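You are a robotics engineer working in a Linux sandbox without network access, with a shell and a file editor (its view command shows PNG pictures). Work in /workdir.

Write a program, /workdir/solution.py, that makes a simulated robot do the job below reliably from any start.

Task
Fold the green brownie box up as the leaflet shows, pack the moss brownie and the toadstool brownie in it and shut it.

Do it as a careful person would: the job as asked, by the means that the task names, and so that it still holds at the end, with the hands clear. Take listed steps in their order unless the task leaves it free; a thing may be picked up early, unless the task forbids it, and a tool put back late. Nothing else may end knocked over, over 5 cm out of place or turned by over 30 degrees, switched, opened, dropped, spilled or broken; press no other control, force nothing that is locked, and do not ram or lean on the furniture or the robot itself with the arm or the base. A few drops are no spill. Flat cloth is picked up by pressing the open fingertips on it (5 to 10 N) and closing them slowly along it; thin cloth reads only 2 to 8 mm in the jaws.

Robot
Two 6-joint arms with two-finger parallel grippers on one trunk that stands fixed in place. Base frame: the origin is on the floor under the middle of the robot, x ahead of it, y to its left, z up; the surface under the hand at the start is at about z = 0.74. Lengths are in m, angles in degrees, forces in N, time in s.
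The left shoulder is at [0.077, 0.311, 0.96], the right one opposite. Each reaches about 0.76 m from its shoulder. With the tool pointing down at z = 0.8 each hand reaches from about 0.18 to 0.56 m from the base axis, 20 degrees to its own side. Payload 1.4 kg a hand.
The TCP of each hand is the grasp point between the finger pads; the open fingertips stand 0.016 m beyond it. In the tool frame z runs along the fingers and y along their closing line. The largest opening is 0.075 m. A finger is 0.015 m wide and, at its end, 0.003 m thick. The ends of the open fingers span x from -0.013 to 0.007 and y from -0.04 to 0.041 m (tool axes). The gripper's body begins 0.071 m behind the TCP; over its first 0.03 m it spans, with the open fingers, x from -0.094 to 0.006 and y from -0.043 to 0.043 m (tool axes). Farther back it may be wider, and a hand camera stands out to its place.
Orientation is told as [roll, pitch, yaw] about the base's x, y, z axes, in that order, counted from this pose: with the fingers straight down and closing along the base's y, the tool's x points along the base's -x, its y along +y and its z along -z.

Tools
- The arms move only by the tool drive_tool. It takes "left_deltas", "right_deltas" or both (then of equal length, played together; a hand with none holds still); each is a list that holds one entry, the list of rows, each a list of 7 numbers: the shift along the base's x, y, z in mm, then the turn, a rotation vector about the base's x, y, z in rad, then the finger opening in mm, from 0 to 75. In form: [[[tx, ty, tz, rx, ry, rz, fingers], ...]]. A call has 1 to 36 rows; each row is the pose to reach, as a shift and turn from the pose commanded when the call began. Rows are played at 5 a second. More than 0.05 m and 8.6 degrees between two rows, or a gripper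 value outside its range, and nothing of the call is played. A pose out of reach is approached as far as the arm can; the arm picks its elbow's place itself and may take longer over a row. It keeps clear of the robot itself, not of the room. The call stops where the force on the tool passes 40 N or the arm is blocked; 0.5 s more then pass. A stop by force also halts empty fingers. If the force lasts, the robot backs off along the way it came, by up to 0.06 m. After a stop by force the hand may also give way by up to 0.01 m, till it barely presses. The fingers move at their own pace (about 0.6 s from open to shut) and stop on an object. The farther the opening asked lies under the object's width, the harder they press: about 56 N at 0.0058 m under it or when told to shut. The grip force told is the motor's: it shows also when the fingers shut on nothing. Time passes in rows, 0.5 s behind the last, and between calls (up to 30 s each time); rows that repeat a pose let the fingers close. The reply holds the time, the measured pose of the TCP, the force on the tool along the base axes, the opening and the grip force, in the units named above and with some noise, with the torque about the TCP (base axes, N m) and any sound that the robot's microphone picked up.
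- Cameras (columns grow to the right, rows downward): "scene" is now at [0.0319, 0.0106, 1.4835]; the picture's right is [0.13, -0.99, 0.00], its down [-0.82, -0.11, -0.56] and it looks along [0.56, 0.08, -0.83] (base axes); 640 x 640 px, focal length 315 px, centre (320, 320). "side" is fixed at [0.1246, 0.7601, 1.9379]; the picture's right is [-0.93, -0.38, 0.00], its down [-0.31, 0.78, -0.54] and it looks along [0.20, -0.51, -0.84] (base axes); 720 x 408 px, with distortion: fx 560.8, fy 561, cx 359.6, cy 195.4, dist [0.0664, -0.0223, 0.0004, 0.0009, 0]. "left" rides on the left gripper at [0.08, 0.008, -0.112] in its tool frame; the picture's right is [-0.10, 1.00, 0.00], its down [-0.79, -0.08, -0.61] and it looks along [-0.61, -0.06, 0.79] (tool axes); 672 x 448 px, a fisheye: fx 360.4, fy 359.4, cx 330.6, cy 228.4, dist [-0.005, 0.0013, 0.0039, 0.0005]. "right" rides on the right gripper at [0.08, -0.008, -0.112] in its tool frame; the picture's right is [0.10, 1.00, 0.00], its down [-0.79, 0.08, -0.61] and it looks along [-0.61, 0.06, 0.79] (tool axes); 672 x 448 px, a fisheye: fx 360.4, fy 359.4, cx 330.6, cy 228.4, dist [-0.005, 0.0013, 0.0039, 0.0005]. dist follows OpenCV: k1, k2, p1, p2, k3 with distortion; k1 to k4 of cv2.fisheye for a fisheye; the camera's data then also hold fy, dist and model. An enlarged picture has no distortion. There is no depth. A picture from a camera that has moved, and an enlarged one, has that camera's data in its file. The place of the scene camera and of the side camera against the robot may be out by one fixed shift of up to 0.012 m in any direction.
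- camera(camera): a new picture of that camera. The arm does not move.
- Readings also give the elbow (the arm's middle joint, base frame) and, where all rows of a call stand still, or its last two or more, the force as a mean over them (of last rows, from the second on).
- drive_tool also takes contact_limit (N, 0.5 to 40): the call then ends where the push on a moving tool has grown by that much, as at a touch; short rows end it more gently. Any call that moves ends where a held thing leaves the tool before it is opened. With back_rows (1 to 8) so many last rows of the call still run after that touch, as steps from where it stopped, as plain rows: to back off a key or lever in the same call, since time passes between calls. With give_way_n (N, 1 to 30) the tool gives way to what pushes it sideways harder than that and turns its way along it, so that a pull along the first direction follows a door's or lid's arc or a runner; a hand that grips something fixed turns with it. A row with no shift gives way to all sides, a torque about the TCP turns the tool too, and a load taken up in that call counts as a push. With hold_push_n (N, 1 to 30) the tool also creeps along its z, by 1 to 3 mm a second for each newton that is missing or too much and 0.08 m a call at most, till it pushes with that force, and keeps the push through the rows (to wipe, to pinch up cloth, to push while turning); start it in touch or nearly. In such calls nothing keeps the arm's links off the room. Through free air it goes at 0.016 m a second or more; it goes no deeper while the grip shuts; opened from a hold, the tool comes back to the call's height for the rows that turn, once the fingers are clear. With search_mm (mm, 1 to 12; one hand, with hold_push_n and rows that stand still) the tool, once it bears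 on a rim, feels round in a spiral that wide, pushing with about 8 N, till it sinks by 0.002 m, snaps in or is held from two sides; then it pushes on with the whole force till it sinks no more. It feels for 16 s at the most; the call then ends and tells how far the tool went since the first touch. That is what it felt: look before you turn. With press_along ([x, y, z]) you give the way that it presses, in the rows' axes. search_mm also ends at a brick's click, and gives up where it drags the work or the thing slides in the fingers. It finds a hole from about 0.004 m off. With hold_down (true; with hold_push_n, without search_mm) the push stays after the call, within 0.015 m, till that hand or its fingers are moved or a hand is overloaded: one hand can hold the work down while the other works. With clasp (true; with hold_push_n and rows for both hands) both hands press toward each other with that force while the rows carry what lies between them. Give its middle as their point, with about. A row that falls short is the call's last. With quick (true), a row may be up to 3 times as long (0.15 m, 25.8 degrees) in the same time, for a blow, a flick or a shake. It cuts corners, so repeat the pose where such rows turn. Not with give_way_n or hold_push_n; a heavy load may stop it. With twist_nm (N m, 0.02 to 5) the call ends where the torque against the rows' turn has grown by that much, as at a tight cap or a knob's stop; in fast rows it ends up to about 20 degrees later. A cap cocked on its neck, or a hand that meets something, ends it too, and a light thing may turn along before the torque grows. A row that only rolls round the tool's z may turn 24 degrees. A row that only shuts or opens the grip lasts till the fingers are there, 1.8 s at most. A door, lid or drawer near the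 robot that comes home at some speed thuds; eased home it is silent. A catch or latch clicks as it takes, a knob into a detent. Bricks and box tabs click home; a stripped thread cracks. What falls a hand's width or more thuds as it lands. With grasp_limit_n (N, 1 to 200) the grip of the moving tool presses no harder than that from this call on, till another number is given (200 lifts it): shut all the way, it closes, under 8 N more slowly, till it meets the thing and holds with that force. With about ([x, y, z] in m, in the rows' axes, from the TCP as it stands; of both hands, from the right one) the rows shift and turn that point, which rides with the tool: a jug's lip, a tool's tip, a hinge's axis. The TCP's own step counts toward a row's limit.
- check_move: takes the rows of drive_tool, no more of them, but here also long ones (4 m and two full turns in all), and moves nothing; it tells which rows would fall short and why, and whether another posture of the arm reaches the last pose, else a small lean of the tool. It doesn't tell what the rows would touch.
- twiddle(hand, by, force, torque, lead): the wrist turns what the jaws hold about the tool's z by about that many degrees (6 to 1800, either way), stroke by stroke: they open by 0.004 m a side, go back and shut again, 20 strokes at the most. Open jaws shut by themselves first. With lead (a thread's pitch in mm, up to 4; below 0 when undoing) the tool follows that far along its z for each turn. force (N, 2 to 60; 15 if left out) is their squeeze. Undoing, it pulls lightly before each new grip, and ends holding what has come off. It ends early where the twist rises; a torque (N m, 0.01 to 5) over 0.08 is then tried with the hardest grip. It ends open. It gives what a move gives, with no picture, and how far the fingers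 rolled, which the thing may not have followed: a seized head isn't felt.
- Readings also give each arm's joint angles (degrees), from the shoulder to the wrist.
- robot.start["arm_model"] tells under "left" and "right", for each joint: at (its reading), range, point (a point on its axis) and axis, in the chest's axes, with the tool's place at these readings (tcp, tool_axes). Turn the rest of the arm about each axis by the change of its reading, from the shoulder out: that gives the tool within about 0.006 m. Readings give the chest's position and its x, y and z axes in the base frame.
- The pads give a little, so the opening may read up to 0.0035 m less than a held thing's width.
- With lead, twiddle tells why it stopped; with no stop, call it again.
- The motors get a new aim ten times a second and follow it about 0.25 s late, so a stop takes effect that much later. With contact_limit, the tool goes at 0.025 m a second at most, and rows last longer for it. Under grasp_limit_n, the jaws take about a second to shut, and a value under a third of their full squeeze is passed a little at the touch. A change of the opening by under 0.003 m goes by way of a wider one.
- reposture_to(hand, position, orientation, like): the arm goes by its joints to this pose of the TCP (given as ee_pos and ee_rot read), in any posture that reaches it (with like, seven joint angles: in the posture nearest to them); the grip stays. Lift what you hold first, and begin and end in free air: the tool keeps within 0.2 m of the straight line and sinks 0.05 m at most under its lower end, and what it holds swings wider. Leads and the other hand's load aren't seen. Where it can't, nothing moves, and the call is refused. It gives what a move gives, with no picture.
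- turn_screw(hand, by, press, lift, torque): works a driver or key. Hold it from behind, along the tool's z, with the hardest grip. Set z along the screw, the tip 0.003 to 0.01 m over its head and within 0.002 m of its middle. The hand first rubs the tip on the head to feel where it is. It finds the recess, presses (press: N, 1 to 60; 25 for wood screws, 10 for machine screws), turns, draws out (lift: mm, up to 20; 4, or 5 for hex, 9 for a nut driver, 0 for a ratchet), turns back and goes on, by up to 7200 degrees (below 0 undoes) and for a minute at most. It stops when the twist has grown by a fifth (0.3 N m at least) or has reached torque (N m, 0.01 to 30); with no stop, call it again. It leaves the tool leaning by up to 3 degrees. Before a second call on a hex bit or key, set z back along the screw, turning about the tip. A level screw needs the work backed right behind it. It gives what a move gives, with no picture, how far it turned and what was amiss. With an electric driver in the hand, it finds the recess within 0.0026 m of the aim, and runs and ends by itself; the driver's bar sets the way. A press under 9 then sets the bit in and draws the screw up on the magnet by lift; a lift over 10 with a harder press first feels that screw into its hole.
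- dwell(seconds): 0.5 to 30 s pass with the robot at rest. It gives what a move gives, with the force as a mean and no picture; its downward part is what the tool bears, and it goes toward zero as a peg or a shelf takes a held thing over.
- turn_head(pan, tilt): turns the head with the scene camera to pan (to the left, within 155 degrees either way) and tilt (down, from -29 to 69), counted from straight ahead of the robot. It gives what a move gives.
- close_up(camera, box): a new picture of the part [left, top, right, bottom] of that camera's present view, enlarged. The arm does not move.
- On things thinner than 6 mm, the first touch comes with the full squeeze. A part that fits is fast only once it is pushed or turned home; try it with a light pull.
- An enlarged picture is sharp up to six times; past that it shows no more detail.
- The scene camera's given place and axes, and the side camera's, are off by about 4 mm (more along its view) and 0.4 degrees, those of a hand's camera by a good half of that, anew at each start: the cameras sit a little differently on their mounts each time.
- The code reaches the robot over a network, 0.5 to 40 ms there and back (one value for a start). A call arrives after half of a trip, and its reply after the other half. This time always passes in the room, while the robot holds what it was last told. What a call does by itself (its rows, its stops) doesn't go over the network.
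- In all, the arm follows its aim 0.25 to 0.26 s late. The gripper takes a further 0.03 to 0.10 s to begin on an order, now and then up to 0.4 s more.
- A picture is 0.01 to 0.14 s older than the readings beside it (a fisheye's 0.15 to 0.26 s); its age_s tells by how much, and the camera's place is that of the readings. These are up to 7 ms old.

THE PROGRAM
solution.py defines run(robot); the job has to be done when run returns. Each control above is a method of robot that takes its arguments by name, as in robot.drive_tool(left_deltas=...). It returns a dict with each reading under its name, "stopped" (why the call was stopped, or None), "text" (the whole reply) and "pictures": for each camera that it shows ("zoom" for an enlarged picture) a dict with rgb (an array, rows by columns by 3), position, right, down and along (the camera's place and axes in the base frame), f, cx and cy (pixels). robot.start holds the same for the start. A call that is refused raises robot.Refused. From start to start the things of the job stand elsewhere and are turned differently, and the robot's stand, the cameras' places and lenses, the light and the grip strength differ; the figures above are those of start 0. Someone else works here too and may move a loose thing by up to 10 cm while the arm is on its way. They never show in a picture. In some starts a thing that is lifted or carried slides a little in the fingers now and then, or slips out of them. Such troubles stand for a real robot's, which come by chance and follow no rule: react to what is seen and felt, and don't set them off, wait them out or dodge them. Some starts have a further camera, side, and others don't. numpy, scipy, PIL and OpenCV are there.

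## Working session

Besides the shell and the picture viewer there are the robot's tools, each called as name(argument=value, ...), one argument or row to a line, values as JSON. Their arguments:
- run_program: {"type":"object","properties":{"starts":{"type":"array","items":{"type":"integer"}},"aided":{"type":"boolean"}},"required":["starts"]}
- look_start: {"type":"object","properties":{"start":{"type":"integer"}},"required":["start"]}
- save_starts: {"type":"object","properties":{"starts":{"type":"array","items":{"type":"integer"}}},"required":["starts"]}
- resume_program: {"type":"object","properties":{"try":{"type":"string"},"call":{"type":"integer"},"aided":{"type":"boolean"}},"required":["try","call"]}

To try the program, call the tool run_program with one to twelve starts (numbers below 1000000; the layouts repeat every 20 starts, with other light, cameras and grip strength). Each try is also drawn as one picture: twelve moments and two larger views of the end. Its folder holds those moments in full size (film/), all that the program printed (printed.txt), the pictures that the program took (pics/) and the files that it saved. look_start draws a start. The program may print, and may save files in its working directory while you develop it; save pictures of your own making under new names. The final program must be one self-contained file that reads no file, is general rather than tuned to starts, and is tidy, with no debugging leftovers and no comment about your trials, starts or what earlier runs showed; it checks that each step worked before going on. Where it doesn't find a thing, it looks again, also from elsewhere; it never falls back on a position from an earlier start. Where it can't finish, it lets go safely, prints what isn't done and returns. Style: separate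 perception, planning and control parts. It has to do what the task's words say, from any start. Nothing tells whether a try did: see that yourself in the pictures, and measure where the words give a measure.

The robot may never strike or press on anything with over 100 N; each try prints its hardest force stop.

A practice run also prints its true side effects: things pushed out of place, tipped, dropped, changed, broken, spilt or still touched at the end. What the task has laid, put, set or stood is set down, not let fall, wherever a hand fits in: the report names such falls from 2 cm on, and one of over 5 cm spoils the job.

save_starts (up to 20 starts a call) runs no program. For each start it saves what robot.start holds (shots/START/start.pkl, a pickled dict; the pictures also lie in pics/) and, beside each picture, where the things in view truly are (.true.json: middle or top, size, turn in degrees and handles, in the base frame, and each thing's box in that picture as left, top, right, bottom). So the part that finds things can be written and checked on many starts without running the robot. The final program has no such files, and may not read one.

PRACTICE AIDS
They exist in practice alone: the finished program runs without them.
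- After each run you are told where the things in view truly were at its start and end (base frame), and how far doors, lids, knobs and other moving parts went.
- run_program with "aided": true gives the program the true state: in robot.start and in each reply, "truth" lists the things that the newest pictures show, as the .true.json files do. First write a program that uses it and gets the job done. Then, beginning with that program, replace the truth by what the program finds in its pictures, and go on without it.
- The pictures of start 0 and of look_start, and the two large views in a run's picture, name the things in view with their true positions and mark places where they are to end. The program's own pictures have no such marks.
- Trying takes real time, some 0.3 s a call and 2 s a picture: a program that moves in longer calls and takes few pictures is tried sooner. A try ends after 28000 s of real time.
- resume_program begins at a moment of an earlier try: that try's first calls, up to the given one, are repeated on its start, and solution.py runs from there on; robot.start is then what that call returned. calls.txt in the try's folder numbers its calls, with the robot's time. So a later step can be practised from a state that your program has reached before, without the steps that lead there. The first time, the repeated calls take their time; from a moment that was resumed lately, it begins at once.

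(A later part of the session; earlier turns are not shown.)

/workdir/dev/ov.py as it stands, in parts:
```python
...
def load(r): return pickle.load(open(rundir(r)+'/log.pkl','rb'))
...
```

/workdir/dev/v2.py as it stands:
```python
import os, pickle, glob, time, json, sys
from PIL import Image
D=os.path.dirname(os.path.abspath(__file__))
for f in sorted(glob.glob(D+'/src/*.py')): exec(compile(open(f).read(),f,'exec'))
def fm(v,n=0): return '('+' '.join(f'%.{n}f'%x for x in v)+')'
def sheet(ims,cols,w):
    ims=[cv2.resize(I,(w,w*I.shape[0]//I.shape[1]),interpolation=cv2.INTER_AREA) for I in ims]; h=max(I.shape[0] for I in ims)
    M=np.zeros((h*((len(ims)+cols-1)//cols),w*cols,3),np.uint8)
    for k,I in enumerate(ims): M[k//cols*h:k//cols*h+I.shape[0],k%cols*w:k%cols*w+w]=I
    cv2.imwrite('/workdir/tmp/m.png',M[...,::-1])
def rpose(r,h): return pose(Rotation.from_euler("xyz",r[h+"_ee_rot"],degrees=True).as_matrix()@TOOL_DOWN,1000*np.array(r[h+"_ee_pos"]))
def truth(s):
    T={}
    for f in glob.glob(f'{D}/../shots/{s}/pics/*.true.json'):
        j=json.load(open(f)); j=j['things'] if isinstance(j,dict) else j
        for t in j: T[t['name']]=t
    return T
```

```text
truly, at the start (base frame, m): green brownie box middle [0.358, 0.021, 0.741], turned 161.0 degrees; moss brownie middle [0.465, 0.263, 0.758], turned 73.0 degrees; green brownie box inside top [0.357, 0.02, 0.743], turned 161.0 degrees; toadstool brownie middle [0.35, 0.298, 0.758], turned 73.0 degrees; green brownie box right side middle [0.26, 0.056, 0.741], turned to -0.0 degrees (shut 90.0, open 0.0); green brownie box right back ear middle [0.228, -0.037, 0.741], turned to 0.0 degrees (shut 90.0, open 0.0); green brownie box back wall middle [0.323, -0.076, 0.741], turned to -0.0 degrees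 (shut 90.0, open 0.0); green brownie box right front ear middle [0.293, 0.148, 0.741], turned to -0.0 degrees (shut 90.0, open 0.0); green brownie box right lid wing middle [0.204, -0.142, 0.741], turned to 0.0 degrees (shut 90.0, open 0.0); green brownie box front wall middle [0.392, 0.119, 0.741], turned to -0.0 degrees (shut 90.0, open 0.0); green brownie box lid middle [0.291, -0.168, 0.741], turned to -0.0 degrees (shut 90.0, open 0.0); green brownie box left side middle [0.455, -0.013, 0.741], turned to -0.0 degrees (shut 90.0, open 0.0); green brownie box left back ear middle [0.422, -0.105, 0.741], turned to 0.0 degrees (shut 90.0, open 0.0); green brownie box wall top middle [0.403, 0.152, 0.741], turned to -0.0 degrees (shut 90.0, open 0.0); marble brownie board middle [0.408, 0.281, 0.744], turned 73.0 degrees; green brownie box inner wall middle [0.415, 0.184, 0.741], turned to -0.0 degrees (shut 90.0, open 0.0)
truly, at the end (base frame, m): green brownie box middle [0.409, -0.111, 0.741], turned 179.0 degrees; moss brownie middle [0.381, -0.121, 0.753], turned 0.0 degrees; green brownie box inside top [0.409, -0.112, 0.743], turned 179.0 degrees; toadstool brownie middle [0.441, -0.122, 0.753], turned -1.0 degrees; cottage fence middle [0.358, 0.475, 0.771], turned -90.0 degrees; wafer ridge roll middle [0.248, 0.52, 0.76], turned 0.0 degrees; forked fir half middle [0.408, 0.458, 0.788], turned -90.0 degrees; marble wafer board middle [0.248, 0.52, 0.748], turned -90.0 degrees; cottage door middle [0.358, 0.572, 0.775], turned -90.0 degrees; pointed fir half middle [0.458, 0.458, 0.792], turned -90.0 degrees; fir drying rack middle [0.408, 0.51, 0.749], turned -90.0 degrees; forked fir half middle [0.408, 0.562, 0.788], turned -90.0 degrees; marble brownie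 board middle [0.408, 0.281, 0.744], turned 73.0 degrees; pointed fir half middle [0.458, 0.562, 0.792], turned -90.0 degrees; green brownie box right back ear middle [0.366, -0.179, 0.773], turned to 89.5 degrees (shut 90.0, open 0.0); green brownie box back wall middle [0.408, -0.183, 0.773], turned to 88.1 degrees (shut 90.0, open 0.0)
truly, parts that move: green brownie box right side turns from 90 (shut) to 0 (open) degrees: -0 at the start, -0 to 160.7 on the way, 90.5 at the end; green brownie box right back ear turns from 90 (shut) to 0 (open) degrees: 0 at the start, -76.8 to 153.5 on the way, 89.5 at the end; green brownie box back wall turns from 90 (shut) to 0 (open) degrees: -0 at the start, -2.2 to 90.4 on the way, 88.1 at the end; green brownie box right front ear turns from 90 (shut) to 0 (open) degrees: -0 at the start, -76.8 to 150.8 on the way, 89.6 at the end; green brownie box right lid wing turns from 90 (shut) to 0 (open) degrees: 0 at the start, -0.3 to 157.7 on the way, 93.3 at the end; green brownie box front wall turns from 90 (shut) to 0 (open) degrees: -0 at the start, -9.2 to 90.4 on the way, 89.6 at the end; green brownie box lid turns from 90 (shut) to 0 (open) degrees: -0 at the start, -0.6 to 94.8 on the way, 94.7 at the end; green brownie box left side turns from 90 (shut) to 0 (open) degrees: -0 at the start, -0 to 160.6 on the way, 89.8 at the end
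The box is folded, packed and shut.

start 175: the program ran to its end; ended at 769 s after 436 calls; force stops 0; side effects: none; picture: runs/064_start175/film.png
truly, at the start (base frame, m): green brownie box middle [0.305, -0.119, 0.741], turned 176.0 degrees; moss brownie middle [0.519, 0.138, 0.758], turned 81.0 degrees; green brownie box inside top [0.305, -0.121, 0.743], turned 176.0 degrees; toadstool brownie middle [0.401, 0.156, 0.758], turned 81.0 degrees; cottage door middle [0.358, 0.472, 0.775], turned -90.0 degrees; forked fir half middle [0.408, 0.462, 0.788], turned -90.0 degrees; pointed fir half middle [0.458, 0.462, 0.792], turned -90.0 degrees; wafer ridge roll middle [0.248, 0.42, 0.76], turned 0.0 degrees; cottage fence middle [0.358, 0.375, 0.771], turned -90.0 degrees; fir drying rack middle [0.408, 0.41, 0.749], turned -90.0 degrees; marble wafer board middle [0.248, 0.42, 0.748], turned -90.0 degrees; forked fir half middle [0.408, 0.358, 0.788], turned -90.0 degrees; green brownie box left side middle [0.408, -0.126, 0.741], turned to -0.0 degrees (shut 90.0, open 0.0); green brownie box front wall middle [0.311, -0.016, 0.741], turned to -0.0 degrees (shut 90.0, open 0.0); green brownie box back wall middle [0.298, -0.222, 0.741], turned to -0.0 degrees (shut 90.0, open 0.0); pointed fir half middle [0.458, 0.358, 0.792], turned -90.0 degrees
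truly, at the end (base frame, m): green brownie box middle [0.405, -0.102, 0.741], turned -177.0 degrees; moss brownie middle [0.377, -0.114, 0.753], turned 2.0 degrees; green brownie box inside top [0.405, -0.104, 0.743], turned -177.0 degrees; toadstool brownie middle [0.437, -0.112, 0.753], turned 4.0 degrees; wafer ridge roll middle [0.248, 0.42, 0.76], turned 0.0 degrees; marble wafer board middle [0.248, 0.42, 0.748], turned -90.0 degrees; cottage door middle [0.358, 0.472, 0.775], turned -90.0 degrees; cottage fence middle [0.358, 0.375, 0.771], turned -90.0 degrees; forked fir half middle [0.408, 0.462, 0.788], turned -90.0 degrees; forked fir half middle [0.408, 0.358, 0.788], turned -90.0 degrees; fir drying rack middle [0.408, 0.41, 0.749], turned -90.0 degrees; pointed fir half middle [0.458, 0.462, 0.792], turned -90.0 degrees; pointed fir half middle [0.458, 0.358, 0.792], turned -90.0 degrees; green brownie box right back ear middle [0.368, -0.173, 0.773], turned to 89.5 degrees (shut 90.0, open 0.0); green brownie box back wall middle [0.41, -0.175, 0.773], turned to 88.2 degrees (shut 90.0, open 0.0); green brownie box left back ear middle [0.451, -0.168, 0.773], turned to 89.5 degrees (shut 90.0, open 0.0)
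truly, parts that move: green brownie box left side turns from 90 (shut) to 0 (open) degrees: -0 at the start, -0 to 160 on the way, 89.8 at the end; green brownie box front wall turns from 90 (shut) to 0 (open) degrees: -0 at the start, -6.8 to 90.4 on the way, 89.6 at the end; green brownie box back wall turns from 90 (shut) to 0 (open) degrees: -0 at the start, -2 to 90.4 on the way, 88.2 at the end; green brownie box lid flap turns from 90 (shut) to 0 (open) degrees: -0 at the start, -21 to 116.7 on the way, 85.2 at the end; green brownie box lid turns from 90 (shut) to 0 (open) degrees: -0 at the start, -2 to 94.8 on the way, 94.7 at the end; green brownie box right lid wing turns from 90 (shut) to 0 (open) degrees: 0 at the start, -0.3 to 156.9 on the way, 93.3 at the end; green brownie box left lid wing turns from 90 (shut) to 0 (open) degrees: 0 at the start, 0 to 158.4 on the way, 93.9 at the end; green brownie box left back ear turns from 90 (shut) to 0 (open) degrees: 0 at the start, -74.2 to 151 on the way, 89.5 at the end
The box is folded, packed and shut.

start 176: the program ran to its end; ended at 774 s after 446 calls; force stops 0; side effects: none; picture: runs/064_start176/film.png
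truly, at the start (base frame, m): green brownie box middle [0.352, -0.098, 0.741], turned -171.0 degrees; moss brownie middle [0.576, 0.132, 0.758], turned 95.0 degrees; green brownie box inside top [0.353, -0.099, 0.743], turned -171.0 degrees; toadstool brownie middle [0.457, 0.122, 0.758], turned 95.0 degrees; green brownie box right side middle [0.251, -0.114, 0.741], turned to -0.0 degrees (shut 90.0, open 0.0); green brownie box back wall middle [0.369, -0.199, 0.741], turned to -0.0 degrees (shut 90.0, open 0.0); green brownie box right back ear middle [0.266, -0.21, 0.741], turned to 0.0 degrees (shut 90.0, open 0.0); green brownie box front wall middle [0.336, 0.004, 0.741], turned to -0.0 degrees (shut 90.0, open 0.0); green brownie box right front ear middle [0.235, -0.017, 0.741], turned to -0.0 degrees (shut 90.0, open 0.0); green brownie box left side middle [0.454, -0.081, 0.741], turned to -0.0 degrees (shut 90.0, open 0.0); green brownie box wall top middle [0.33, 0.039, 0.741], turned to -0.0 degrees (shut 90.0, open 0.0); wafer ridge roll middle [0.298, 0.37, 0.76], turned 0.0 degrees; green brownie box left back ear middle [0.47, -0.178, 0.741], turned to 0.0 degrees (shut 90.0, open 0.0); green brownie box left front ear middle [0.439, 0.015, 0.741], turned to -0.0 degrees (shut 90.0, open 0.0); cottage door middle [0.408, 0.422, 0.775], turned -90.0 degrees; marble wafer board middle [0.298, 0.37, 0.748], turned -90.0 degrees
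truly, at the end (base frame, m): green brownie box middle [0.415, -0.099, 0.741], turned -178.0 degrees; moss brownie middle [0.387, -0.11, 0.753], turned 4.0 degrees; green brownie box inside top [0.415, -0.101, 0.743], turned -178.0 degrees; toadstool brownie middle [0.447, -0.109, 0.753], turned 3.0 degrees; wafer ridge roll middle [0.298, 0.37, 0.76], turned 0.0 degrees; marble wafer board middle [0.298, 0.37, 0.748], turned -90.0 degrees; cottage door middle [0.408, 0.422, 0.775], turned -90.0 degrees; cottage fence middle [0.408, 0.325, 0.771], turned -90.0 degrees; forked fir half middle [0.458, 0.412, 0.788], turned -90.0 degrees; forked fir half middle [0.458, 0.308, 0.788], turned -90.0 degrees; fir drying rack middle [0.458, 0.36, 0.749], turned -90.0 degrees; pointed fir half middle [0.508, 0.412, 0.792], turned -90.0 degrees; pointed fir half middle [0.508, 0.308, 0.792], turned -90.0 degrees; green brownie box right back ear middle [0.375, -0.169, 0.773], turned to 89.5 degrees (shut 90.0, open 0.0); green brownie box back wall middle [0.418, -0.171, 0.773], turned to 88.1 degrees (shut 90.0, open 0.0); green brownie box left back ear middle [0.46, -0.166, 0.773], turned to 89.5 degrees (shut 90.0, open 0.0)
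truly, parts that move: green brownie box right side turns from 90 (shut) to 0 (open) degrees: -0 at the start, -0 to 160.8 on the way, 89.8 at the end; green brownie box back wall turns from 90 (shut) to 0 (open) degrees: -0 at the start, -1.9 to 90.4 on the way, 88.1 at the end; green brownie box right back ear turns from 90 (shut) to 0 (open) degrees: 0 at the start, -76.9 to 152.8 on the way, 89.5 at the end; green brownie box front wall turns from 90 (shut) to 0 (open) degrees: -0 at the start, -7.5 to 90.3 on the way, 89.6 at the end; green brownie box right front ear turns from 90 (shut) to 0 (open) degrees: -0 at the start, -76.9 to 151.4 on the way, 89.6 at the end; green brownie box left side turns from 90 (shut) to 0 (open) degrees: -0 at the start, -0 to 159.8 on the way, 89.3 at the end; green brownie box wall top turns from 90 (shut) to 0 (open) degrees: -0 at the start, -0.3 to 96.5 on the way, 89.5 at the end; green brownie box left back ear turns from 90 (shut) to 0 (open) degrees: 0 at the start, -73.8 to 151 on the way, 89.5 at the end
The box is folded, packed and shut.

start 177: the program ran to its end; ended at 807 s after 470 calls; force stops 0; side effects: none; picture: runs/064_start177/film.png
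truly, at the start (base frame, m): green brownie box middle [0.352, -0.173, 0.741], turned -165.0 degrees; moss brownie middle [0.553, 0.045, 0.758], turned -7.0 degrees; green brownie box inside top [0.352, -0.175, 0.743], turned -165.0 degrees; toadstool brownie middle [0.568, 0.164, 0.758], turned -7.0 degrees; wafer ridge roll middle [0.298, 0.37, 0.76], turned 0.0 degrees; cottage door middle [0.408, 0.422, 0.775], turned -90.0 degrees; marble wafer board middle [0.298, 0.37, 0.748], turned -90.0 degrees; green brownie box back wall middle [0.378, -0.273, 0.741], turned to -0.0 degrees (shut 90.0, open 0.0); green brownie box right back ear middle [0.278, -0.294, 0.741], turned to 0.0 degrees (shut 90.0, open 0.0); forked fir half middle [0.458, 0.412, 0.788], turned -90.0 degrees; green brownie box lid middle [0.404, -0.368, 0.741], turned to -0.0 degrees (shut 90.0, open 0.0); cottage fence middle [0.408, 0.325, 0.771], turned -90.0 degrees; green brownie box left back ear middle [0.477, -0.241, 0.741], turned to 0.0 degrees (shut 90.0, open 0.0); green brownie box right side middle [0.252, -0.2, 0.741], turned to -0.0 degrees (shut 90.0, open 0.0); green brownie box right lid wing middle [0.317, -0.394, 0.741], turned to 0.0 degrees (shut 90.0, open 0.0); green brownie box left lid wing middle [0.492, -0.348, 0.741], turned to 0.0 degrees (shut 90.0, open 0.0)
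truly, at the end (base frame, m): green brownie box middle [0.42, -0.096, 0.741], turned -179.0 degrees; moss brownie middle [0.391, -0.109, 0.753], turned 3.0 degrees; green brownie box inside top [0.42, -0.098, 0.743], turned -179.0 degrees; toadstool brownie middle [0.452, -0.109, 0.753], turned 1.0 degrees; wafer ridge roll middle [0.298, 0.37, 0.76], turned 0.0 degrees; marble wafer board middle [0.298, 0.37, 0.748], turned -90.0 degrees; cottage door middle [0.408, 0.422, 0.775], turned -90.0 degrees; cottage fence middle [0.408, 0.325, 0.771], turned -90.0 degrees; forked fir half middle [0.458, 0.412, 0.788], turned -90.0 degrees; forked fir half middle [0.458, 0.308, 0.788], turned -90.0 degrees; fir drying rack middle [0.458, 0.36, 0.749], turned -90.0 degrees; pointed fir half middle [0.508, 0.412, 0.792], turned -90.0 degrees; pointed fir half middle [0.508, 0.308, 0.792], turned -90.0 degrees; green brownie box right back ear middle [0.379, -0.166, 0.773], turned to 89.5 degrees (shut 90.0, open 0.0); green brownie box back wall middle [0.421, -0.169, 0.773], turned to 88.1 degrees (shut 90.0, open 0.0); green brownie box left back ear middle [0.463, -0.164, 0.773], turned to 89.5 degrees (shut 90.0, open 0.0)
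truly, parts that move: green brownie box back wall turns from 90 (shut) to 0 (open) degrees: -0 at the start, -2 to 90.4 on the way, 88.1 at the end; green brownie box right back ear turns from 90 (shut) to 0 (open) degrees: 0 at the start, -77.4 to 152.4 on the way, 89.5 at the end; green brownie box lid turns from 90 (shut) to 0 (open) degrees: -0 at the start, -0.9 to 94.7 on the way, 94.7 at the end; green brownie box left back ear turns from 90 (shut) to 0 (open) degrees: 0 at the start, -72.6 to 150.8 on the way, 89.5 at the end; green brownie box right side turns from 90 (shut) to 0 (open) degrees: -0 at the start, -0 to 160.9 on the way, 90.9 at the end; green brownie box right lid wing turns from 90 (shut) to 0 (open) degrees: 0 at the start, -0.2 to 156.3 on the way, 93 at the end; green brownie box left lid wing turns from 90 (shut) to 0 (open) degrees: 0 at the start, 0 to 157.4 on the way, 93.4 at the end; green brownie box lid flap turns from 90 (shut) to 0 (open) degrees: -0 at the start, -19.5 to 115.2 on the way, 85.2 at the end
Trying to loosen the near side: row 1 (row 1: the arm would meet the robot's body; short by 0.009 m and 1.0 degrees)
The box is folded, packed and shut.

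start 179: the program ran to its end; ended at 741 s after 429 calls; force stops 0; side effects: none; picture: runs/064_start179/film.png
truly, at the start (base frame, m): green brownie box middle [0.345, -0.189, 0.741], turned -170.0 degrees; moss brownie middle [0.554, 0.114, 0.758], turned 107.0 degrees; green brownie box inside top [0.345, -0.191, 0.743], turned -170.0 degrees; toadstool brownie middle [0.44, 0.079, 0.758], turned 107.0 degrees; cottage door middle [0.408, 0.372, 0.775], turned -90.0 degrees; green brownie box back wall middle [0.364, -0.291, 0.741], turned to -0.0 degrees (shut 90.0, open 0.0); green brownie box right side middle [0.244, -0.208, 0.741], turned to -0.0 degrees (shut 90.0, open 0.0); green brownie box right back ear middle [0.261, -0.304, 0.741], turned to 0.0 degrees (shut 90.0, open 0.0); forked fir half middle [0.458, 0.362, 0.788], turned -90.0 degrees; pointed fir half middle [0.508, 0.362, 0.792], turned -90.0 degrees; green brownie box left side middle [0.446, -0.17, 0.741], turned to -0.0 degrees (shut 90.0, open 0.0); green brownie box left back ear middle [0.464, -0.266, 0.741], turned to 0.0 degrees (shut 90.0, open 0.0); wafer ridge roll middle [0.298, 0.32, 0.76], turned 0.0 degrees; green brownie box front wall middle [0.326, -0.087, 0.741], turned to -0.0 degrees (shut 90.0, open 0.0); green brownie box right front ear middle [0.226, -0.112, 0.741], turned to -0.0 degrees (shut 90.0, open 0.0); green brownie box lid middle [0.382, -0.387, 0.741], turned to -0.0 degrees (shut 90.0, open 0.0)
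truly, at the end (base frame, m): green brownie box middle [0.387, -0.098, 0.741], turned -179.0 degrees; moss brownie middle [0.359, -0.106, 0.753], turned 1.0 degrees; green brownie box inside top [0.387, -0.099, 0.743], turned -179.0 degrees; toadstool brownie middle [0.42, -0.11, 0.753], turned 1.0 degrees; wafer ridge roll middle [0.298, 0.32, 0.76], turned 0.0 degrees; marble wafer board middle [0.298, 0.32, 0.748], turned -90.0 degrees; cottage door middle [0.408, 0.372, 0.775], turned -90.0 degrees; forked fir half middle [0.458, 0.362, 0.788], turned -90.0 degrees; cottage fence middle [0.408, 0.275, 0.771], turned -90.0 degrees; fir drying rack middle [0.458, 0.31, 0.749], turned -90.0 degrees; pointed fir half middle [0.508, 0.362, 0.792], turned -90.0 degrees; forked fir half middle [0.458, 0.258, 0.788], turned -90.0 degrees; green brownie box right back ear middle [0.346, -0.167, 0.772], turned to 89.5 degrees (shut 90.0, open 0.0); green brownie box back wall middle [0.387, -0.17, 0.773], turned to 88.1 degrees (shut 90.0, open 0.0); pointed fir half middle [0.508, 0.258, 0.792], turned -90.0 degrees; green brownie box left back ear middle [0.43, -0.166, 0.773], turned to 89.5 degrees (shut 90.0, open 0.0)
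truly, parts that move: green brownie box back wall turns from 90 (shut) to 0 (open) degrees: -0 at the start, -2.1 to 90.4 on the way, 88.1 at the end; green brownie box right side turns from 90 (shut) to 0 (open) degrees: -0 at the start, -0 to 161 on the way, 91 at the end; green brownie box right back ear turns from 90 (shut) to 0 (open) degrees: 0 at the start, -77.8 to 152.4 on the way, 89.5 at the end; green brownie box left side turns from 90 (shut) to 0 (open) degrees: -0 at the start, -0 to 160.6 on the way, 89.8 at the end; green brownie box left back ear turns from 90 (shut) to 0 (open) degrees: 0 at the start, -76.4 to 151.6 on the way, 89.5 at the end; green brownie box front wall turns from 90 (shut) to 0 (open) degrees: -0 at the start, -8.9 to 90.3 on the way, 89.6 at the end; green brownie box right front ear turns from 90 (shut) to 0 (open) degrees: -0 at the start, -77.8 to 150.8 on the way, 89.6 at the end; green brownie box lid turns from 90 (shut) to 0 (open) degrees: -0 at the start, -1.3 to 94.8 on the way, 94.7 at the end
The box is folded, packed and shut.

start 180: the program ran to its end; ended at 768 s after 440 calls; force stops 0; side effects: none; picture: runs/064_start180/film.png
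truly, at the start (base frame, m): green brownie box middle [0.409, -0.101, 0.741], turned 162.0 degrees; moss brownie middle [0.554, 0.136, 0.758], turned -113.0 degrees; green brownie box inside top [0.409, -0.103, 0.743], turned 162.0 degrees; toadstool brownie middle [0.664, 0.089, 0.758], turned -113.0 degrees; green brownie box back wall middle [0.377, -0.199, 0.741], turned to -0.0 degrees (shut 90.0, open 0.0); wafer ridge roll middle [0.298, 0.37, 0.76], turned 0.0 degrees; green brownie box right back ear middle [0.281, -0.161, 0.741], turned to 0.0 degrees (shut 90.0, open 0.0); green brownie box lid middle [0.346, -0.292, 0.741], turned to -0.0 degrees (shut 90.0, open 0.0); cottage door middle [0.408, 0.422, 0.775], turned -90.0 degrees; marble wafer board middle [0.298, 0.37, 0.748], turned -90.0 degrees; green brownie box right lid wing middle [0.259, -0.267, 0.741], turned to 0.0 degrees (shut 90.0, open 0.0); green brownie box right side middle [0.312, -0.068, 0.741], turned to -0.0 degrees (shut 90.0, open 0.0); green brownie box left back ear middle [0.476, -0.226, 0.741], turned to 0.0 degrees (shut 90.0, open 0.0); green brownie box left lid wing middle [0.43, -0.324, 0.741], turned to 0.0 degrees (shut 90.0, open 0.0); forked fir half middle [0.458, 0.412, 0.788], turned -90.0 degrees; cottage fence middle [0.408, 0.325, 0.771], turned -90.0 degrees
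truly, at the end (base frame, m): green brownie box middle [0.406, -0.102, 0.741], turned 180.0 degrees; moss brownie middle [0.374, -0.113, 0.753], turned -177.0 degrees; green brownie box inside top [0.406, -0.103, 0.743], turned 180.0 degrees; toadstool brownie middle [0.436, -0.114, 0.753], turned -180.0 degrees; wafer ridge roll middle [0.298, 0.37, 0.76], turned 0.0 degrees; marble wafer board middle [0.298, 0.37, 0.748], turned -90.0 degrees; cottage door middle [0.408, 0.422, 0.775], turned -90.0 degrees; cottage fence middle [0.408, 0.325, 0.771], turned -90.0 degrees; forked fir half middle [0.458, 0.412, 0.788], turned -90.0 degrees; forked fir half middle [0.458, 0.308, 0.788], turned -90.0 degrees; fir drying rack middle [0.458, 0.36, 0.749], turned -90.0 degrees; pointed fir half middle [0.508, 0.412, 0.792], turned -90.0 degrees; pointed fir half middle [0.508, 0.308, 0.792], turned -90.0 degrees; green brownie box right back ear middle [0.364, -0.17, 0.773], turned to 89.5 degrees (shut 90.0, open 0.0); green brownie box back wall middle [0.406, -0.174, 0.773], turned to 88.1 degrees (shut 90.0, open 0.0); green brownie box left back ear middle [0.448, -0.17, 0.773], turned to 89.5 degrees (shut 90.0, open 0.0)
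truly, parts that move: green brownie box back wall turns from 90 (shut) to 0 (open) degrees: -0 at the start, -2 to 90.4 on the way, 88.1 at the end; green brownie box right back ear turns from 90 (shut) to 0 (open) degrees: 0 at the start, -77.4 to 152.2 on the way, 89.5 at the end; green brownie box lid turns from 90 (shut) to 0 (open) degrees: -0 at the start, -1.6 to 94.8 on the way, 94.7 at the end; green brownie box right lid wing turns from 90 (shut) to 0 (open) degrees: 0 at the start, -0.1 to 157.2 on the way, 93.5 at the end; green brownie box right side turns from 90 (shut) to 0 (open) degrees: -0 at the start, -0 to 160.9 on the way, 90.1 at the end; green brownie box left back ear turns from 90 (shut) to 0 (open) degrees: 0 at the start, -68.7 to 151.4 on the way, 89.5 at the end; green brownie box left lid wing turns from 90 (shut) to 0 (open) degrees: 0 at the start, 0 to 155.9 on the way, 92.7 at the end; green brownie box lid flap turns from 90 (shut) to 0 (open) degrees: -0 at the start, -14.6 to 113.5 on the way, 85.2 at the end
The box is folded, packed and shut.

start 181: the program ran to its end; ended at 758 s after 443 calls; force stops 0; side effects: none; picture: runs/064_start181/film.png
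truly, at the start (base frame, m): green brownie box middle [0.27, -0.127, 0.741], turned -177.0 degrees; moss brownie middle [0.402, 0.192, 0.758], turned -113.0 degrees; green brownie box inside top [0.27, -0.129, 0.743], turned -177.0 degrees; toadstool brownie middle [0.513, 0.146, 0.758], turned -113.0 degrees; marble brownie board middle [0.458, 0.169, 0.744], turned -113.0 degrees; forked fir half middle [0.408, 0.358, 0.788], turned -90.0 degrees; pointed fir half middle [0.458, 0.358, 0.792], turned -90.0 degrees; cottage fence middle [0.358, 0.375, 0.771], turned -90.0 degrees; green brownie box inner wall middle [0.261, 0.045, 0.741], turned to -0.0 degrees (shut 90.0, open 0.0); green brownie box back wall middle [0.276, -0.23, 0.741], turned to -0.0 degrees (shut 90.0, open 0.0); green brownie box left side middle [0.373, -0.122, 0.741], turned to -0.0 degrees (shut 90.0, open 0.0); green brownie box left back ear middle [0.378, -0.219, 0.741], turned to 0.0 degrees (shut 90.0, open 0.0); green brownie box wall top middle [0.263, 0.011, 0.741], turned to -0.0 degrees (shut 90.0, open 0.0); green brownie box right side middle [0.167, -0.133, 0.741], turned to -0.0 degrees (shut 90.0, open 0.0); green brownie box left front ear middle [0.368, -0.024, 0.741], turned to -0.0 degrees (shut 90.0, open 0.0); green brownie box right back ear middle [0.173, -0.23, 0.741], turned to 0.0 degrees (shut 90.0, open 0.0)
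truly, at the end (base frame, m): green brownie box middle [0.414, -0.109, 0.741], turned -180.0 degrees; moss brownie middle [0.384, -0.119, 0.753], turned -179.0 degrees; green brownie box inside top [0.414, -0.111, 0.743], turned -180.0 degrees; toadstool brownie middle [0.445, -0.118, 0.753], turned -179.0 degrees; wafer ridge roll middle [0.248, 0.42, 0.76], turned 0.0 degrees; cottage door middle [0.358, 0.472, 0.775], turned -90.0 degrees; cottage fence middle [0.358, 0.375, 0.771], turned -90.0 degrees; marble wafer board middle [0.248, 0.42, 0.748], turned -90.0 degrees; forked fir half middle [0.408, 0.462, 0.788], turned -90.0 degrees; forked fir half middle [0.408, 0.358, 0.788], turned -90.0 degrees; fir drying rack middle [0.408, 0.41, 0.749], turned -90.0 degrees; pointed fir half middle [0.458, 0.462, 0.792], turned -90.0 degrees; pointed fir half middle [0.458, 0.358, 0.792], turned -90.0 degrees; green brownie box right back ear middle [0.373, -0.178, 0.773], turned to 89.5 degrees (shut 90.0, open 0.0); green brownie box back wall middle [0.414, -0.182, 0.773], turned to 88.1 degrees (shut 90.0, open 0.0); green brownie box left back ear middle [0.456, -0.177, 0.773], turned to 89.5 degrees (shut 90.0, open 0.0)
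truly, parts that move: green brownie box inner wall turns from 90 (shut) to 0 (open) degrees: -0 at the start, -0.1 to 113.1 on the way, 90.9 at the end; green brownie box back wall turns from 90 (shut) to 0 (open) degrees: -0 at the start, -2 to 90.4 on the way, 88.1 at the end; green brownie box left side turns from 90 (shut) to 0 (open) degrees: -0 at the start, -0 to 160.4 on the way, 89.8 at the end; green brownie box left back ear turns from 90 (shut) to 0 (open) degrees: 0 at the start, -75.6 to 151.4 on the way, 89.5 at the end; green brownie box wall top turns from 90 (shut) to 0 (open) degrees: -0 at the start, -0.3 to 97.1 on the way, 88.4 at the end; green brownie box right side turns from 90 (shut) to 0 (open) degrees: -0 at the start, -0 to 160.8 on the way, 90.9 at the end; green brownie box left front ear turns from 90 (shut) to 0 (open) degrees: -0 at the start, -75.7 to 151.8 on the way, 89.6 at the end; green brownie box right back ear turns from 90 (shut) to 0 (open) degrees: 0 at the start, -76.9 to 152.5 on the way, 89.5 at the end
The box is folded, packed and shut.

start 187: the program ran to its end; ended at 769 s after 444 calls; force stops 0; side effects: none; picture: runs/064_start187/film.png
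truly, at the start (base frame, m): green brownie box middle [0.272, -0.033, 0.741], turned 167.0 degrees; moss brownie middle [0.417, 0.313, 0.758], turned 108.0 degrees; green brownie box inside top [0.272, -0.034, 0.743], turned 167.0 degrees; toadstool brownie middle [0.303, 0.275, 0.758], turned 108.0 degrees; forked fir half middle [0.408, 0.458, 0.788], turned -90.0 degrees; cottage fence middle [0.358, 0.475, 0.771], turned -90.0 degrees; marble brownie board middle [0.36, 0.294, 0.744], turned 108.0 degrees; green brownie box lid flap middle [0.208, -0.32, 0.741], turned to -0.0 degrees (shut 90.0, open 0.0); pointed fir half middle [0.458, 0.458, 0.792], turned -90.0 degrees; green brownie box left lid wing middle [0.316, -0.252, 0.741], turned to 0.0 degrees (shut 90.0, open 0.0); wafer ridge roll middle [0.248, 0.52, 0.76], turned 0.0 degrees; marble wafer board middle [0.248, 0.52, 0.748], turned -90.0 degrees; fir drying rack middle [0.408, 0.51, 0.749], turned -90.0 degrees; green brownie box lid middle [0.229, -0.229, 0.741], turned to -0.0 degrees (shut 90.0, open 0.0); cottage door middle [0.358, 0.572, 0.775], turned -90.0 degrees; forked fir half middle [0.408, 0.562, 0.788], turned -90.0 degrees
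truly, at the end (base frame, m): green brownie box middle [0.403, -0.105, 0.741], turned -179.0 degrees; moss brownie middle [0.375, -0.117, 0.753], turned 1.0 degrees; green brownie box inside top [0.403, -0.107, 0.743], turned -179.0 degrees; toadstool brownie middle [0.435, -0.115, 0.753], turned 2.0 degrees; cottage fence middle [0.358, 0.475, 0.771], turned -90.0 degrees; wafer ridge roll middle [0.248, 0.52, 0.76], turned 0.0 degrees; forked fir half middle [0.408, 0.458, 0.788], turned -90.0 degrees; marble wafer board middle [0.248, 0.52, 0.748], turned -90.0 degrees; cottage door middle [0.358, 0.572, 0.775], turned -90.0 degrees; pointed fir half middle [0.458, 0.458, 0.792], turned -90.0 degrees; fir drying rack middle [0.408, 0.51, 0.749], turned -90.0 degrees; forked fir half middle [0.408, 0.562, 0.788], turned -90.0 degrees; marble brownie board middle [0.36, 0.294, 0.744], turned 108.0 degrees; pointed fir half middle [0.458, 0.562, 0.792], turned -90.0 degrees; green brownie box right back ear middle [0.363, -0.174, 0.772], turned to 89.5 degrees (shut 90.0, open 0.0); green brownie box back wall middle [0.404, -0.178, 0.773], turned to 88.1 degrees (shut 90.0, open 0.0)
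truly, parts that move: green brownie box lid flap turns from 90 (shut) to 0 (open) degrees: -0 at the start, -11.8 to 115 on the way, 85.2 at the end; green brownie box left lid wing turns from 90 (shut) to 0 (open) degrees: 0 at the start, 0 to 155.6 on the way, 92.4 at the end; green brownie box lid turns from 90 (shut) to 0 (open) degrees: -0 at the start, -1 to 94.8 on the way, 94.7 at the end; green brownie box back wall turns from 90 (shut) to 0 (open) degrees: -0 at the start, -2.3 to 90.4 on the way, 88.1 at the end; green brownie box left back ear turns from 90 (shut) to 0 (open) degrees: 0 at the start, -76.1 to 150.7 on the way, 89.5 at the end; green brownie box left side turns from 90 (shut) to 0 (open) degrees: -0 at the start, -0 to 160.5 on the way, 89.2 at the end; green brownie box right back ear turns from 90 (shut) to 0 (open) degrees: 0 at the start, -77.5 to 152.9 on the way, 89.5 at the end; green brownie box right side turns from 90 (shut) to 0 (open) degrees: -0 at the start, -0 to 161 on the way, 91 at the end
The box is folded, packed and shut.

start 189: the program ran to its end; ended at 758 s after 439 calls; force stops 0; side effects: none; picture: runs/064_start189/film.png
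truly, at the start (base frame, m): green brownie box middle [0.365, -0.219, 0.741], turned 166.0 degrees; moss brownie middle [0.369, 0.096, 0.758], turned -101.0 degrees; green brownie box inside top [0.364, -0.221, 0.743], turned 166.0 degrees; toadstool brownie middle [0.487, 0.073, 0.758], turned -101.0 degrees; wafer ridge roll middle [0.298, 0.32, 0.76], turned 0.0 degrees; cottage door middle [0.408, 0.372, 0.775], turned -90.0 degrees; marble wafer board middle [0.298, 0.32, 0.748], turned -90.0 degrees; forked fir half middle [0.458, 0.362, 0.788], turned -90.0 degrees; cottage fence middle [0.408, 0.275, 0.771], turned -90.0 degrees; pointed fir half middle [0.508, 0.362, 0.792], turned -90.0 degrees; fir drying rack middle [0.458, 0.31, 0.749], turned -90.0 degrees; forked fir half middle [0.458, 0.258, 0.788], turned -90.0 degrees; green brownie box back wall middle [0.341, -0.32, 0.741], turned to -0.0 degrees (shut 90.0, open 0.0); green brownie box right back ear middle [0.242, -0.29, 0.741], turned to 0.0 degrees (shut 90.0, open 0.0); green brownie box right side middle [0.264, -0.195, 0.741], turned to -0.0 degrees (shut 90.0, open 0.0); pointed fir half middle [0.508, 0.258, 0.792], turned -90.0 degrees
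truly, at the end (base frame, m): green brownie box middle [0.42, -0.096, 0.741], turned -178.0 degrees; moss brownie middle [0.39, -0.105, 0.753], turned -176.0 degrees; green brownie box inside top [0.42, -0.098, 0.743], turned -178.0 degrees; toadstool brownie middle [0.451, -0.104, 0.753], turned -178.0 degrees; wafer ridge roll middle [0.298, 0.32, 0.76], turned 0.0 degrees; cottage door middle [0.408, 0.372, 0.775], turned -90.0 degrees; marble wafer board middle [0.298, 0.32, 0.748], turned -90.0 degrees; forked fir half middle [0.458, 0.362, 0.788], turned -90.0 degrees; cottage fence middle [0.408, 0.275, 0.771], turned -90.0 degrees; pointed fir half middle [0.508, 0.362, 0.792], turned -90.0 degrees; fir drying rack middle [0.458, 0.31, 0.749], turned -90.0 degrees; forked fir half middle [0.458, 0.258, 0.788], turned -90.0 degrees; green brownie box right back ear middle [0.38, -0.166, 0.773], turned to 89.5 degrees (shut 90.0, open 0.0); pointed fir half middle [0.508, 0.258, 0.792], turned -90.0 degrees; green brownie box back wall middle [0.422, -0.169, 0.773], turned to 88.1 degrees (shut 90.0, open 0.0); green brownie box left back ear middle [0.464, -0.163, 0.773], turned to 89.5 degrees (shut 90.0, open 0.0)
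truly, parts that move: green brownie box back wall turns from 90 (shut) to 0 (open) degrees: -0 at the start, -2.1 to 90.4 on the way, 88.1 at the end; green brownie box right back ear turns from 90 (shut) to 0 (open) degrees: 0 at the start, -77.1 to 152.3 on the way, 89.5 at the end; green brownie box right side turns from 90 (shut) to 0 (open) degrees: -0 at the start, -0 to 160.8 on the way, 90.9 at the end; green brownie box lid turns from 90 (shut) to 0 (open) degrees: -0 at the start, -0.8 to 94.8 on the way, 94.7 at the end; green brownie box right lid wing turns from 90 (shut) to 0 (open) degrees: 0 at the start, -0.4 to 156.5 on the way, 93.1 at the end; green brownie box lid flap turns from 90 (shut) to 0 (open) degrees: -0 at the start, -19.1 to 116.6 on the way, 85.2 at the end; green brownie box left lid wing turns from 90 (shut) to 0 (open) degrees: 0 at the start, 0 to 157.6 on the way, 93 at the end; green brownie box left back ear turns from 90 (shut) to 0 (open) degrees: 0 at the start, -73.1 to 151.7 on the way, 89.5 at the end
The box is folded, packed and shut.
```

```bash
cd /workdir; for d in runs/064_*; do echo "$d: $(grep -c '==' $d/log.txt) stages; $(grep -E '!!|stopped' $d/log.txt | cut -c1-110 | tr '\n' '|') NO=$(grep -c ' NO ' $d/log.txt)"; grep '==' $d/log.txt | sed 's/.*== //' | uniq -d | tr '\n' ','; echo; done; cd dev; python3 - <<'EOF'
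from ov import *
import glob
for d in sorted(glob.glob('../runs/064_*')):
    L=load(os.path.basename(d)); last={}
    for n,v in sorted(L['all'].items()): last.update(v['truth'][1])
    # biggest jumps of the true box / brownies between pictures
    pb=None; jumps=[]; pbr={}
    for n,v in sorted(L['all'].items()):
        for k,t in v['truth'][2].items():
            c=np.array(t['centre'])*1000
            if k in pbr and np.linalg.norm(c-pbr[k])>8 and n<330: jumps.append((n,k[:4],int(np.linalg.norm(c-pbr[k]))))
            pbr[k]=c
    print(d[-3:],'T',last['wall top'],'I',last['inner wall'],'F',last['front wall'],jumps)
EOF
```

```text
runs/064_start163: 19 stages; 205 371s   stopped stopped in row 5 (left hand): the held thing left the tool; the commanded pose is now the m| NO=2

runs/064_start164: 19 stages; 206 374s   stopped stopped in row 2 (left hand): the held thing left the tool; the commanded pose is now the m| NO=2

runs/064_start170: 19 stages; 217 393s   stopped stopped in row 5 (left hand): the held thing left the tool; the commanded pose is now the m| NO=4

runs/064_start172: 20 stages; 246 435s   stopped stopped in row 5 (left hand): the held thing left the tool; the commanded pose is now the m|251 439s   stopped stopped in row 5 (left hand): the held thing left the tool; the commanded pose is now the m| NO=2
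loosen the far side,
runs/064_start175: 20 stages; 202 370s   stopped stopped in row 5 (left hand): the held thing left the tool; the commanded pose is now the m|263 454s   stopped stopped in row 19 (right hand): the held thing left the tool; the commanded pose is now the| NO=2
fold the far wing up,
runs/064_start176: 20 stages; 238 422s   stopped stopped in row 5 (left hand): the held thing left the tool; the commanded pose is now the m| NO=2
loosen the near side,
runs/064_start177: 22 stages; 19 20s !! <run_path>.Stumble: row 1 (row 1: the arm would meet the robot's body; short by 0.009 m and 1.0 degr|300 518s   stopped stopped in row 28 (right hand): the held thing left the tool; the commanded pose is now the| NO=2
loosen the near side,loosen the far side,fold the far wing up,
runs/064_start179: 20 stages;  NO=0
loosen the far side,
runs/064_start180: 20 stages; 231 416s   stopped stopped in row 5 (left hand): the held thing left the tool; the commanded pose is now the m|236 420s   stopped stopped in row 5 (left hand): the held thing left the tool; the commanded pose is now the m| NO=3
loosen the far side,
runs/064_start181: 20 stages; 234 413s   stopped stopped in row 5 (left hand): the held thing left the tool; the commanded pose is now the m| NO=0
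loosen the far side,
runs/064_start187: 20 stages; 237 422s   stopped stopped in row 5 (left hand): the held thing left the tool; the commanded pose is now the m| NO=3
loosen the far side,
runs/064_start189: 20 stages; 228 407s   stopped stopped in row 5 (left hand): the held thing left the tool; the commanded pose is now the m|233 412s   stopped stopped in row 5 (left hand): the held thing left the tool; the commanded pose is now the m| NO=3
loosen the far side,
163 T 89.3 I 90.0 F 89.6 []
164 T 88.8 I 90.5 F 89.6 []
170 T 89.4 I 90.0 F 89.6 []
172 T 89.0 I 90.3 F 89.6 []
175 T 88.4 I 91.0 F 89.6 []
176 T 89.5 I 89.8 F 89.6 []
177 T 89.6 I 89.8 F 89.6 []
179 T 88.9 I 90.5 F 89.6 []
180 T 89.0 I 90.4 F 89.6 []
181 T 88.4 I 90.9 F 89.6 []
187 T 89.5 I 89.9 F 89.6 []
189 T 89.0 I 90.4 F 89.6 []
```

```bash
cd /workdir; grep -l "has been moved\|isn't under the hand\|slipped" runs/0[4-6]*/printed.txt runs/0[4-6]*/log.txt 2>/dev/null | head -30; grep -h "Trying to" runs/05[6-9]*/printed.txt runs/06*/printed.txt | cut -c1-120 | sort | uniq -c | sort -rn | head -20; ls runs/064_start177 | head -20
```

```text
runs/053_start102/printed.txt
runs/053_start102/log.txt
     19 Trying to click its tabs home: the tabs didn't click
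      6 Trying to fold the far side up: stopped in row 9 (left hand): the arm was blocked (hand on something outside); the comma
      1 Trying to pack the moss brownie: stopped in row 9 (left hand): the held thing left the tool; the commanded pose is now t
      1 Trying to loosen the near side: row 1 (row 1: the arm would meet the robot's body; short by 0.014 m and 1.0 degrees)
      1 Trying to loosen the near side: row 1 (row 1: the arm would meet the robot's body; short by 0.009 m and 1.0 degrees)
      1 Trying to loosen the far side: stopped in row 6 (right hand): the force on the tool passed its limit at 40 N (the readin
      1 Trying to fold the far side up: stopped in row 28 (left hand): the force on the tool passed its limit at 40 N (the readi
      1 Trying to fold the far front ear in: the right jaws closed to 6.1 mm
calls.txt
film
film.png
log.pkl
log.txt
pics
printed.txt
solution.py
```

```bash
cd /workdir; awk '$1>=250 && $1<=300' runs/064_start175/log.txt | cut -c1-190; echo; awk '$1<=45' runs/064_start177/log.txt | cut -c1-190; echo;  awk '$1>=292 && $1<=335' runs/064_start177/log.txt | cut -c1-190; cat runs/053_start102/printed.txt
```

```text
251 435s  #251 L ok 188*0.90 (386 -122)-5 mv2 err(-3 -0 1)-1.0 t0/0 
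253 442s look fold_wing:1668>take_lid_part:1633 l g9 F(-8 -0 6)
256 443s  #255 S ok 411*0.94 (414 -95)-34 mv4 err(-5 -1 2)-1.0 t44/44 B=-2~1
256 443s  #256 L ok 172*0.83 (415 -95)-34 mv2 err(-3 -1 -0)-1.1 t44/44 
257 444s look fold_wing:1668>take_lid_part:1635 l g9 F(-9 0 5)
259 445s  #259 R ok 93*0.78 (415 -95)-34 mv0 err(-3 -2 -0)-1.1 t44/44 
262 450s   jaws right 50.1->1.6 (0,200)
263 454s   stopped stopped in row 19 (right hand): the held thing left the tool; the commanded pose is now the measured one
269 484s   jaws right 0.0->30.0 (30,None)
270 486s look fold_wing:1685>leave_lid_part:1643 l g9 F(4 -4 3)
273 487s  #272 S ok 411*0.98 (403 -105)-35 mv1 err(-5 -1 2)-0.9 t13/13 B=15~1/17 fw=2~2/0
273 487s  #273 R ok 280*0.75 (404 -105)-35 mv1 err(-4 -1 1)-1.0 t14/13 
273 487s   rivals -48 [-28] OTHER
274 489s =>  F=89 T=91 I=88 B=16 ns=91 nfe=90 nbe=90 fs=90 ffe=90 fbe=89
274 489s == fold the far wing up
277 498s look fold_wing:1668>take_lid_part:1633 l g9 F(-9 0 5)
280 499s  #279 S ok 391*0.88 (417 -95)-35 mv2 err(-4 -1 -0)-1.0 t44/43 B=22~1/24
280 499s  #280 L ok 199*0.89 (418 -96)-35 mv1 err(-3 -2 -1)-1.0 t44/43 
281 501s look fold_wing:1668>take_lid_part:1635 l g9 F(-9 0 6)
283 502s  #283 R ok 139*0.85 (418 -95)-35 mv1 err(-2 -2 -1)-1.0 t44/43 
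286 506s   jaws right 50.1->1.8 (0,200)
292 539s   jaws right 1.8->29.8 (30,None)
293 540s look fold_wing:1685>leave_lid_part:1643 l g9 F(5 -5 2)
296 541s  #295 S ok 383*0.97 (402 -108)-35 mv2 err(-4 -1 1)-1.4 t14/14 B=42~1 f=-7~1/-9
296 541s  #296 R ok 315*0.89 (402 -108)-35 mv1 err(-3 -1 -0)-1.4 t15/14 
296 541s   rivals [-18] -51 
297 543s =>  F=89 T=91 I=88 B=42 f=-8 ns=91 nfe=90 nbe=90 fs=90 fw=94 ffe=90 fbe=89
297 543s == fold the near wing up
299 548s look fold_wing:1668>take_lid_part:1633 l g9 F(1 -1 7)

0 0s == find the card
3 3s   mount left True (-2.9 1.3 -0.1 -0.1 -0.1 -0.1)
4 3s   mount right True (0.9 -1.9 -2.6 0.1 0.1 -0.1)
8 5s  #8 S ok 550*0.92 (364 -166)15 mv7 err(12 7 1)+0.3 t0/0 
8 5s =>  
8 5s == loosen the near side
9 9s look loosen_side:1392>drag_blank:1380>pin:1312>approach:1293 
11 10s  #11 R ok 240*0.82 (346 -170)15 mv18 err(-6 3 0)-0.1 t0/0 
19 20s !! <run_path>.Stumble: row 1 (row 1: the arm would meet the robot's body; short by 0.009 m and 1.0 degrees) ['loosen_side:1392', 'drag_blank:1383', 'slide:1115']
22 23s   jaws right 74.9->74.9 (90,None)
25 27s   jaws left 74.9->74.9 (90,None)
28 32s look recover:1360 
32 33s  #30 S ok 556*0.92 (343 -183)9 mv13 err(-5 3 -0)+0.1 t0/0 
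32 33s  #31 L ok 110*0.93 (343 -183)9 mv1 err(-5 3 -0)+0.1 t0/0 
32 33s  #32 R ok 443*0.97 (328 -190)9 mv17 err(-20 -4 -0)-0.2 t0/0 
32 33s =>  
32 33s == loosen the near side
33 38s look loosen_side:1392>drag_blank:1380>pin:1312>approach:1293 
35 39s  #35 R ok 155*0.82 (327 -189)9 mv1 err(-21 -3 -0)-0.2 t0/0 
42 50s look loosen_side:1392>drag_blank:1387 
45 52s  #44 S ok 332*0.92 (407 -219)-3 mv17 err(-20 -4 0)-0.7 t0/0 
45 52s  #45 R ok 176*0.79 (408 -220)-3 mv1 err(-19 -5 1)-0.7 t0/0 

292 496s look fold_wing:1668>take_lid_part:1635 l g9 F(-8 0 6)
294 497s  #294 R ok 98*0.88 (412 -95)-34 mv0 err(-16 -9 1)-1.3 t45/44 
297 501s   jaws right 50.2->1.5 (0,200)
300 518s   stopped stopped in row 28 (right hand): the held thing left the tool; the commanded pose is now the measured one
304 536s   jaws right 0.0->30.0 (30,None)
305 537s look fold_wing:1685>leave_lid_part:1643 l g9 F(4 -4 3)
308 538s  #307 S ok 341*0.91 (401 -105)-35 mv2 err(-17 -7 2)-1.0 t13/13 B=32~1 fw=83~4/70
308 538s  #308 R ok 192*0.90 (402 -106)-35 mv2 err(-16 -7 1)-1.0 t14/13 fw=83~1/70
308 538s   rivals [-61] -77 
309 540s =>  F=89 T=91 I=88 B=32 ns=92 nfe=90 nbe=90 fs=90 fw=83 ffe=90 fbe=89
309 540s == fold the far wing up
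312 544s look fold_wing:1668>take_lid_part:1633 l g9 F(-8 4 6)
315 545s  #314 S ok 338*0.88 (405 -101)-35 mv2 err(-17 -8 2)-1.0 t28/27 fw=81~1/70
315 545s  #315 L ok 196*0.80 (406 -101)-35 mv2 err(-16 -8 0)-0.9 t28/27 fw=80~1/70
316 546s look fold_wing:1668>take_lid_part:1635 l g9 F(-10 4 6)
318 547s  #318 R ok 234*0.85 (406 -101)-35 mv1 err(-16 -8 1)-0.8 t28/27 fw=80~1/70
321 552s   jaws right 50.2->1.9 (0,200)
325 573s   jaws right 1.9->29.6 (30,None)
326 575s look fold_wing:1685>leave_lid_part:1643 l g9 F(6 -4 3)
329 576s  #328 S ok 338*0.98 (403 -104)-35 mv2 err(-16 -7 2)-1.3 t13/14 B=39~1
329 576s  #329 R ok 301*0.84 (404 -105)-35 mv2 err(-15 -7 0)-1.3 t14/14 
330 577s =>  F=89 T=91 I=88 B=39 ns=92 nfe=90 nbe=90 fs=91 fw=93 ffe=90 fbe=89
330 577s == fold the near wing up
332 582s look fold_wing:1668>take_lid_part:1633 l g9 F(-0 0 7)
335 583s  #334 S ok 335*0.97 (405 -103)-35 mv1 err(-16 -7 1)-0.7 t20/20 
335 583s  #335 L ok 180*0.98 (405 -103)-35 mv1 err(-16 -8 1)-0.7 t20/20 
Trying to pack the moss brownie: the moss brownie isn't under the hand
Trying to pack the moss brownie: left hand out of reach, approached as far as the arm can: row 1 (row 1: the arm would meet the robot's body; short by 0.009 m and 0.0 degrees)
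Trying to pack the moss brownie: left hand out of reach, approached as far as the arm can: row 1 (row 1: the arm would meet the robot's body; short by 0.007 m and 0.0 degrees)
Trying to pack the moss brownie: left hand out of reach, approached as far as the arm can: row 1 (row 1: the arm would meet the robot's body; short by 0.006 m and 0.0 degrees)
Trying to pack the moss brownie: left hand out of reach, approached as far as the arm can: row 1 (row 1: the arm would meet the robot's body; short by 0.01 m and 0.0 degrees)
Trying to pack the moss brownie: left hand out of reach, approached as far as the arm can: row 1 (row 1: the arm would meet the robot's body; short by 0.008 m and 3.0 degrees)
Trying to pack the moss brownie: left hand out of reach, approached as far as the arm can: row 1 (row 1: the arm would meet the robot's body; short by 0.007 m and 0.0 degrees)
Trying to pack the moss brownie: left hand out of reach, approached as far as the arm can: row 1 (row 1: the arm would meet the robot's body; short by 0.004 m and 1.0 degrees)
Not done: pack the moss brownie; pack the toadstool brownie; tuck the lid in; press the lid shut.
```

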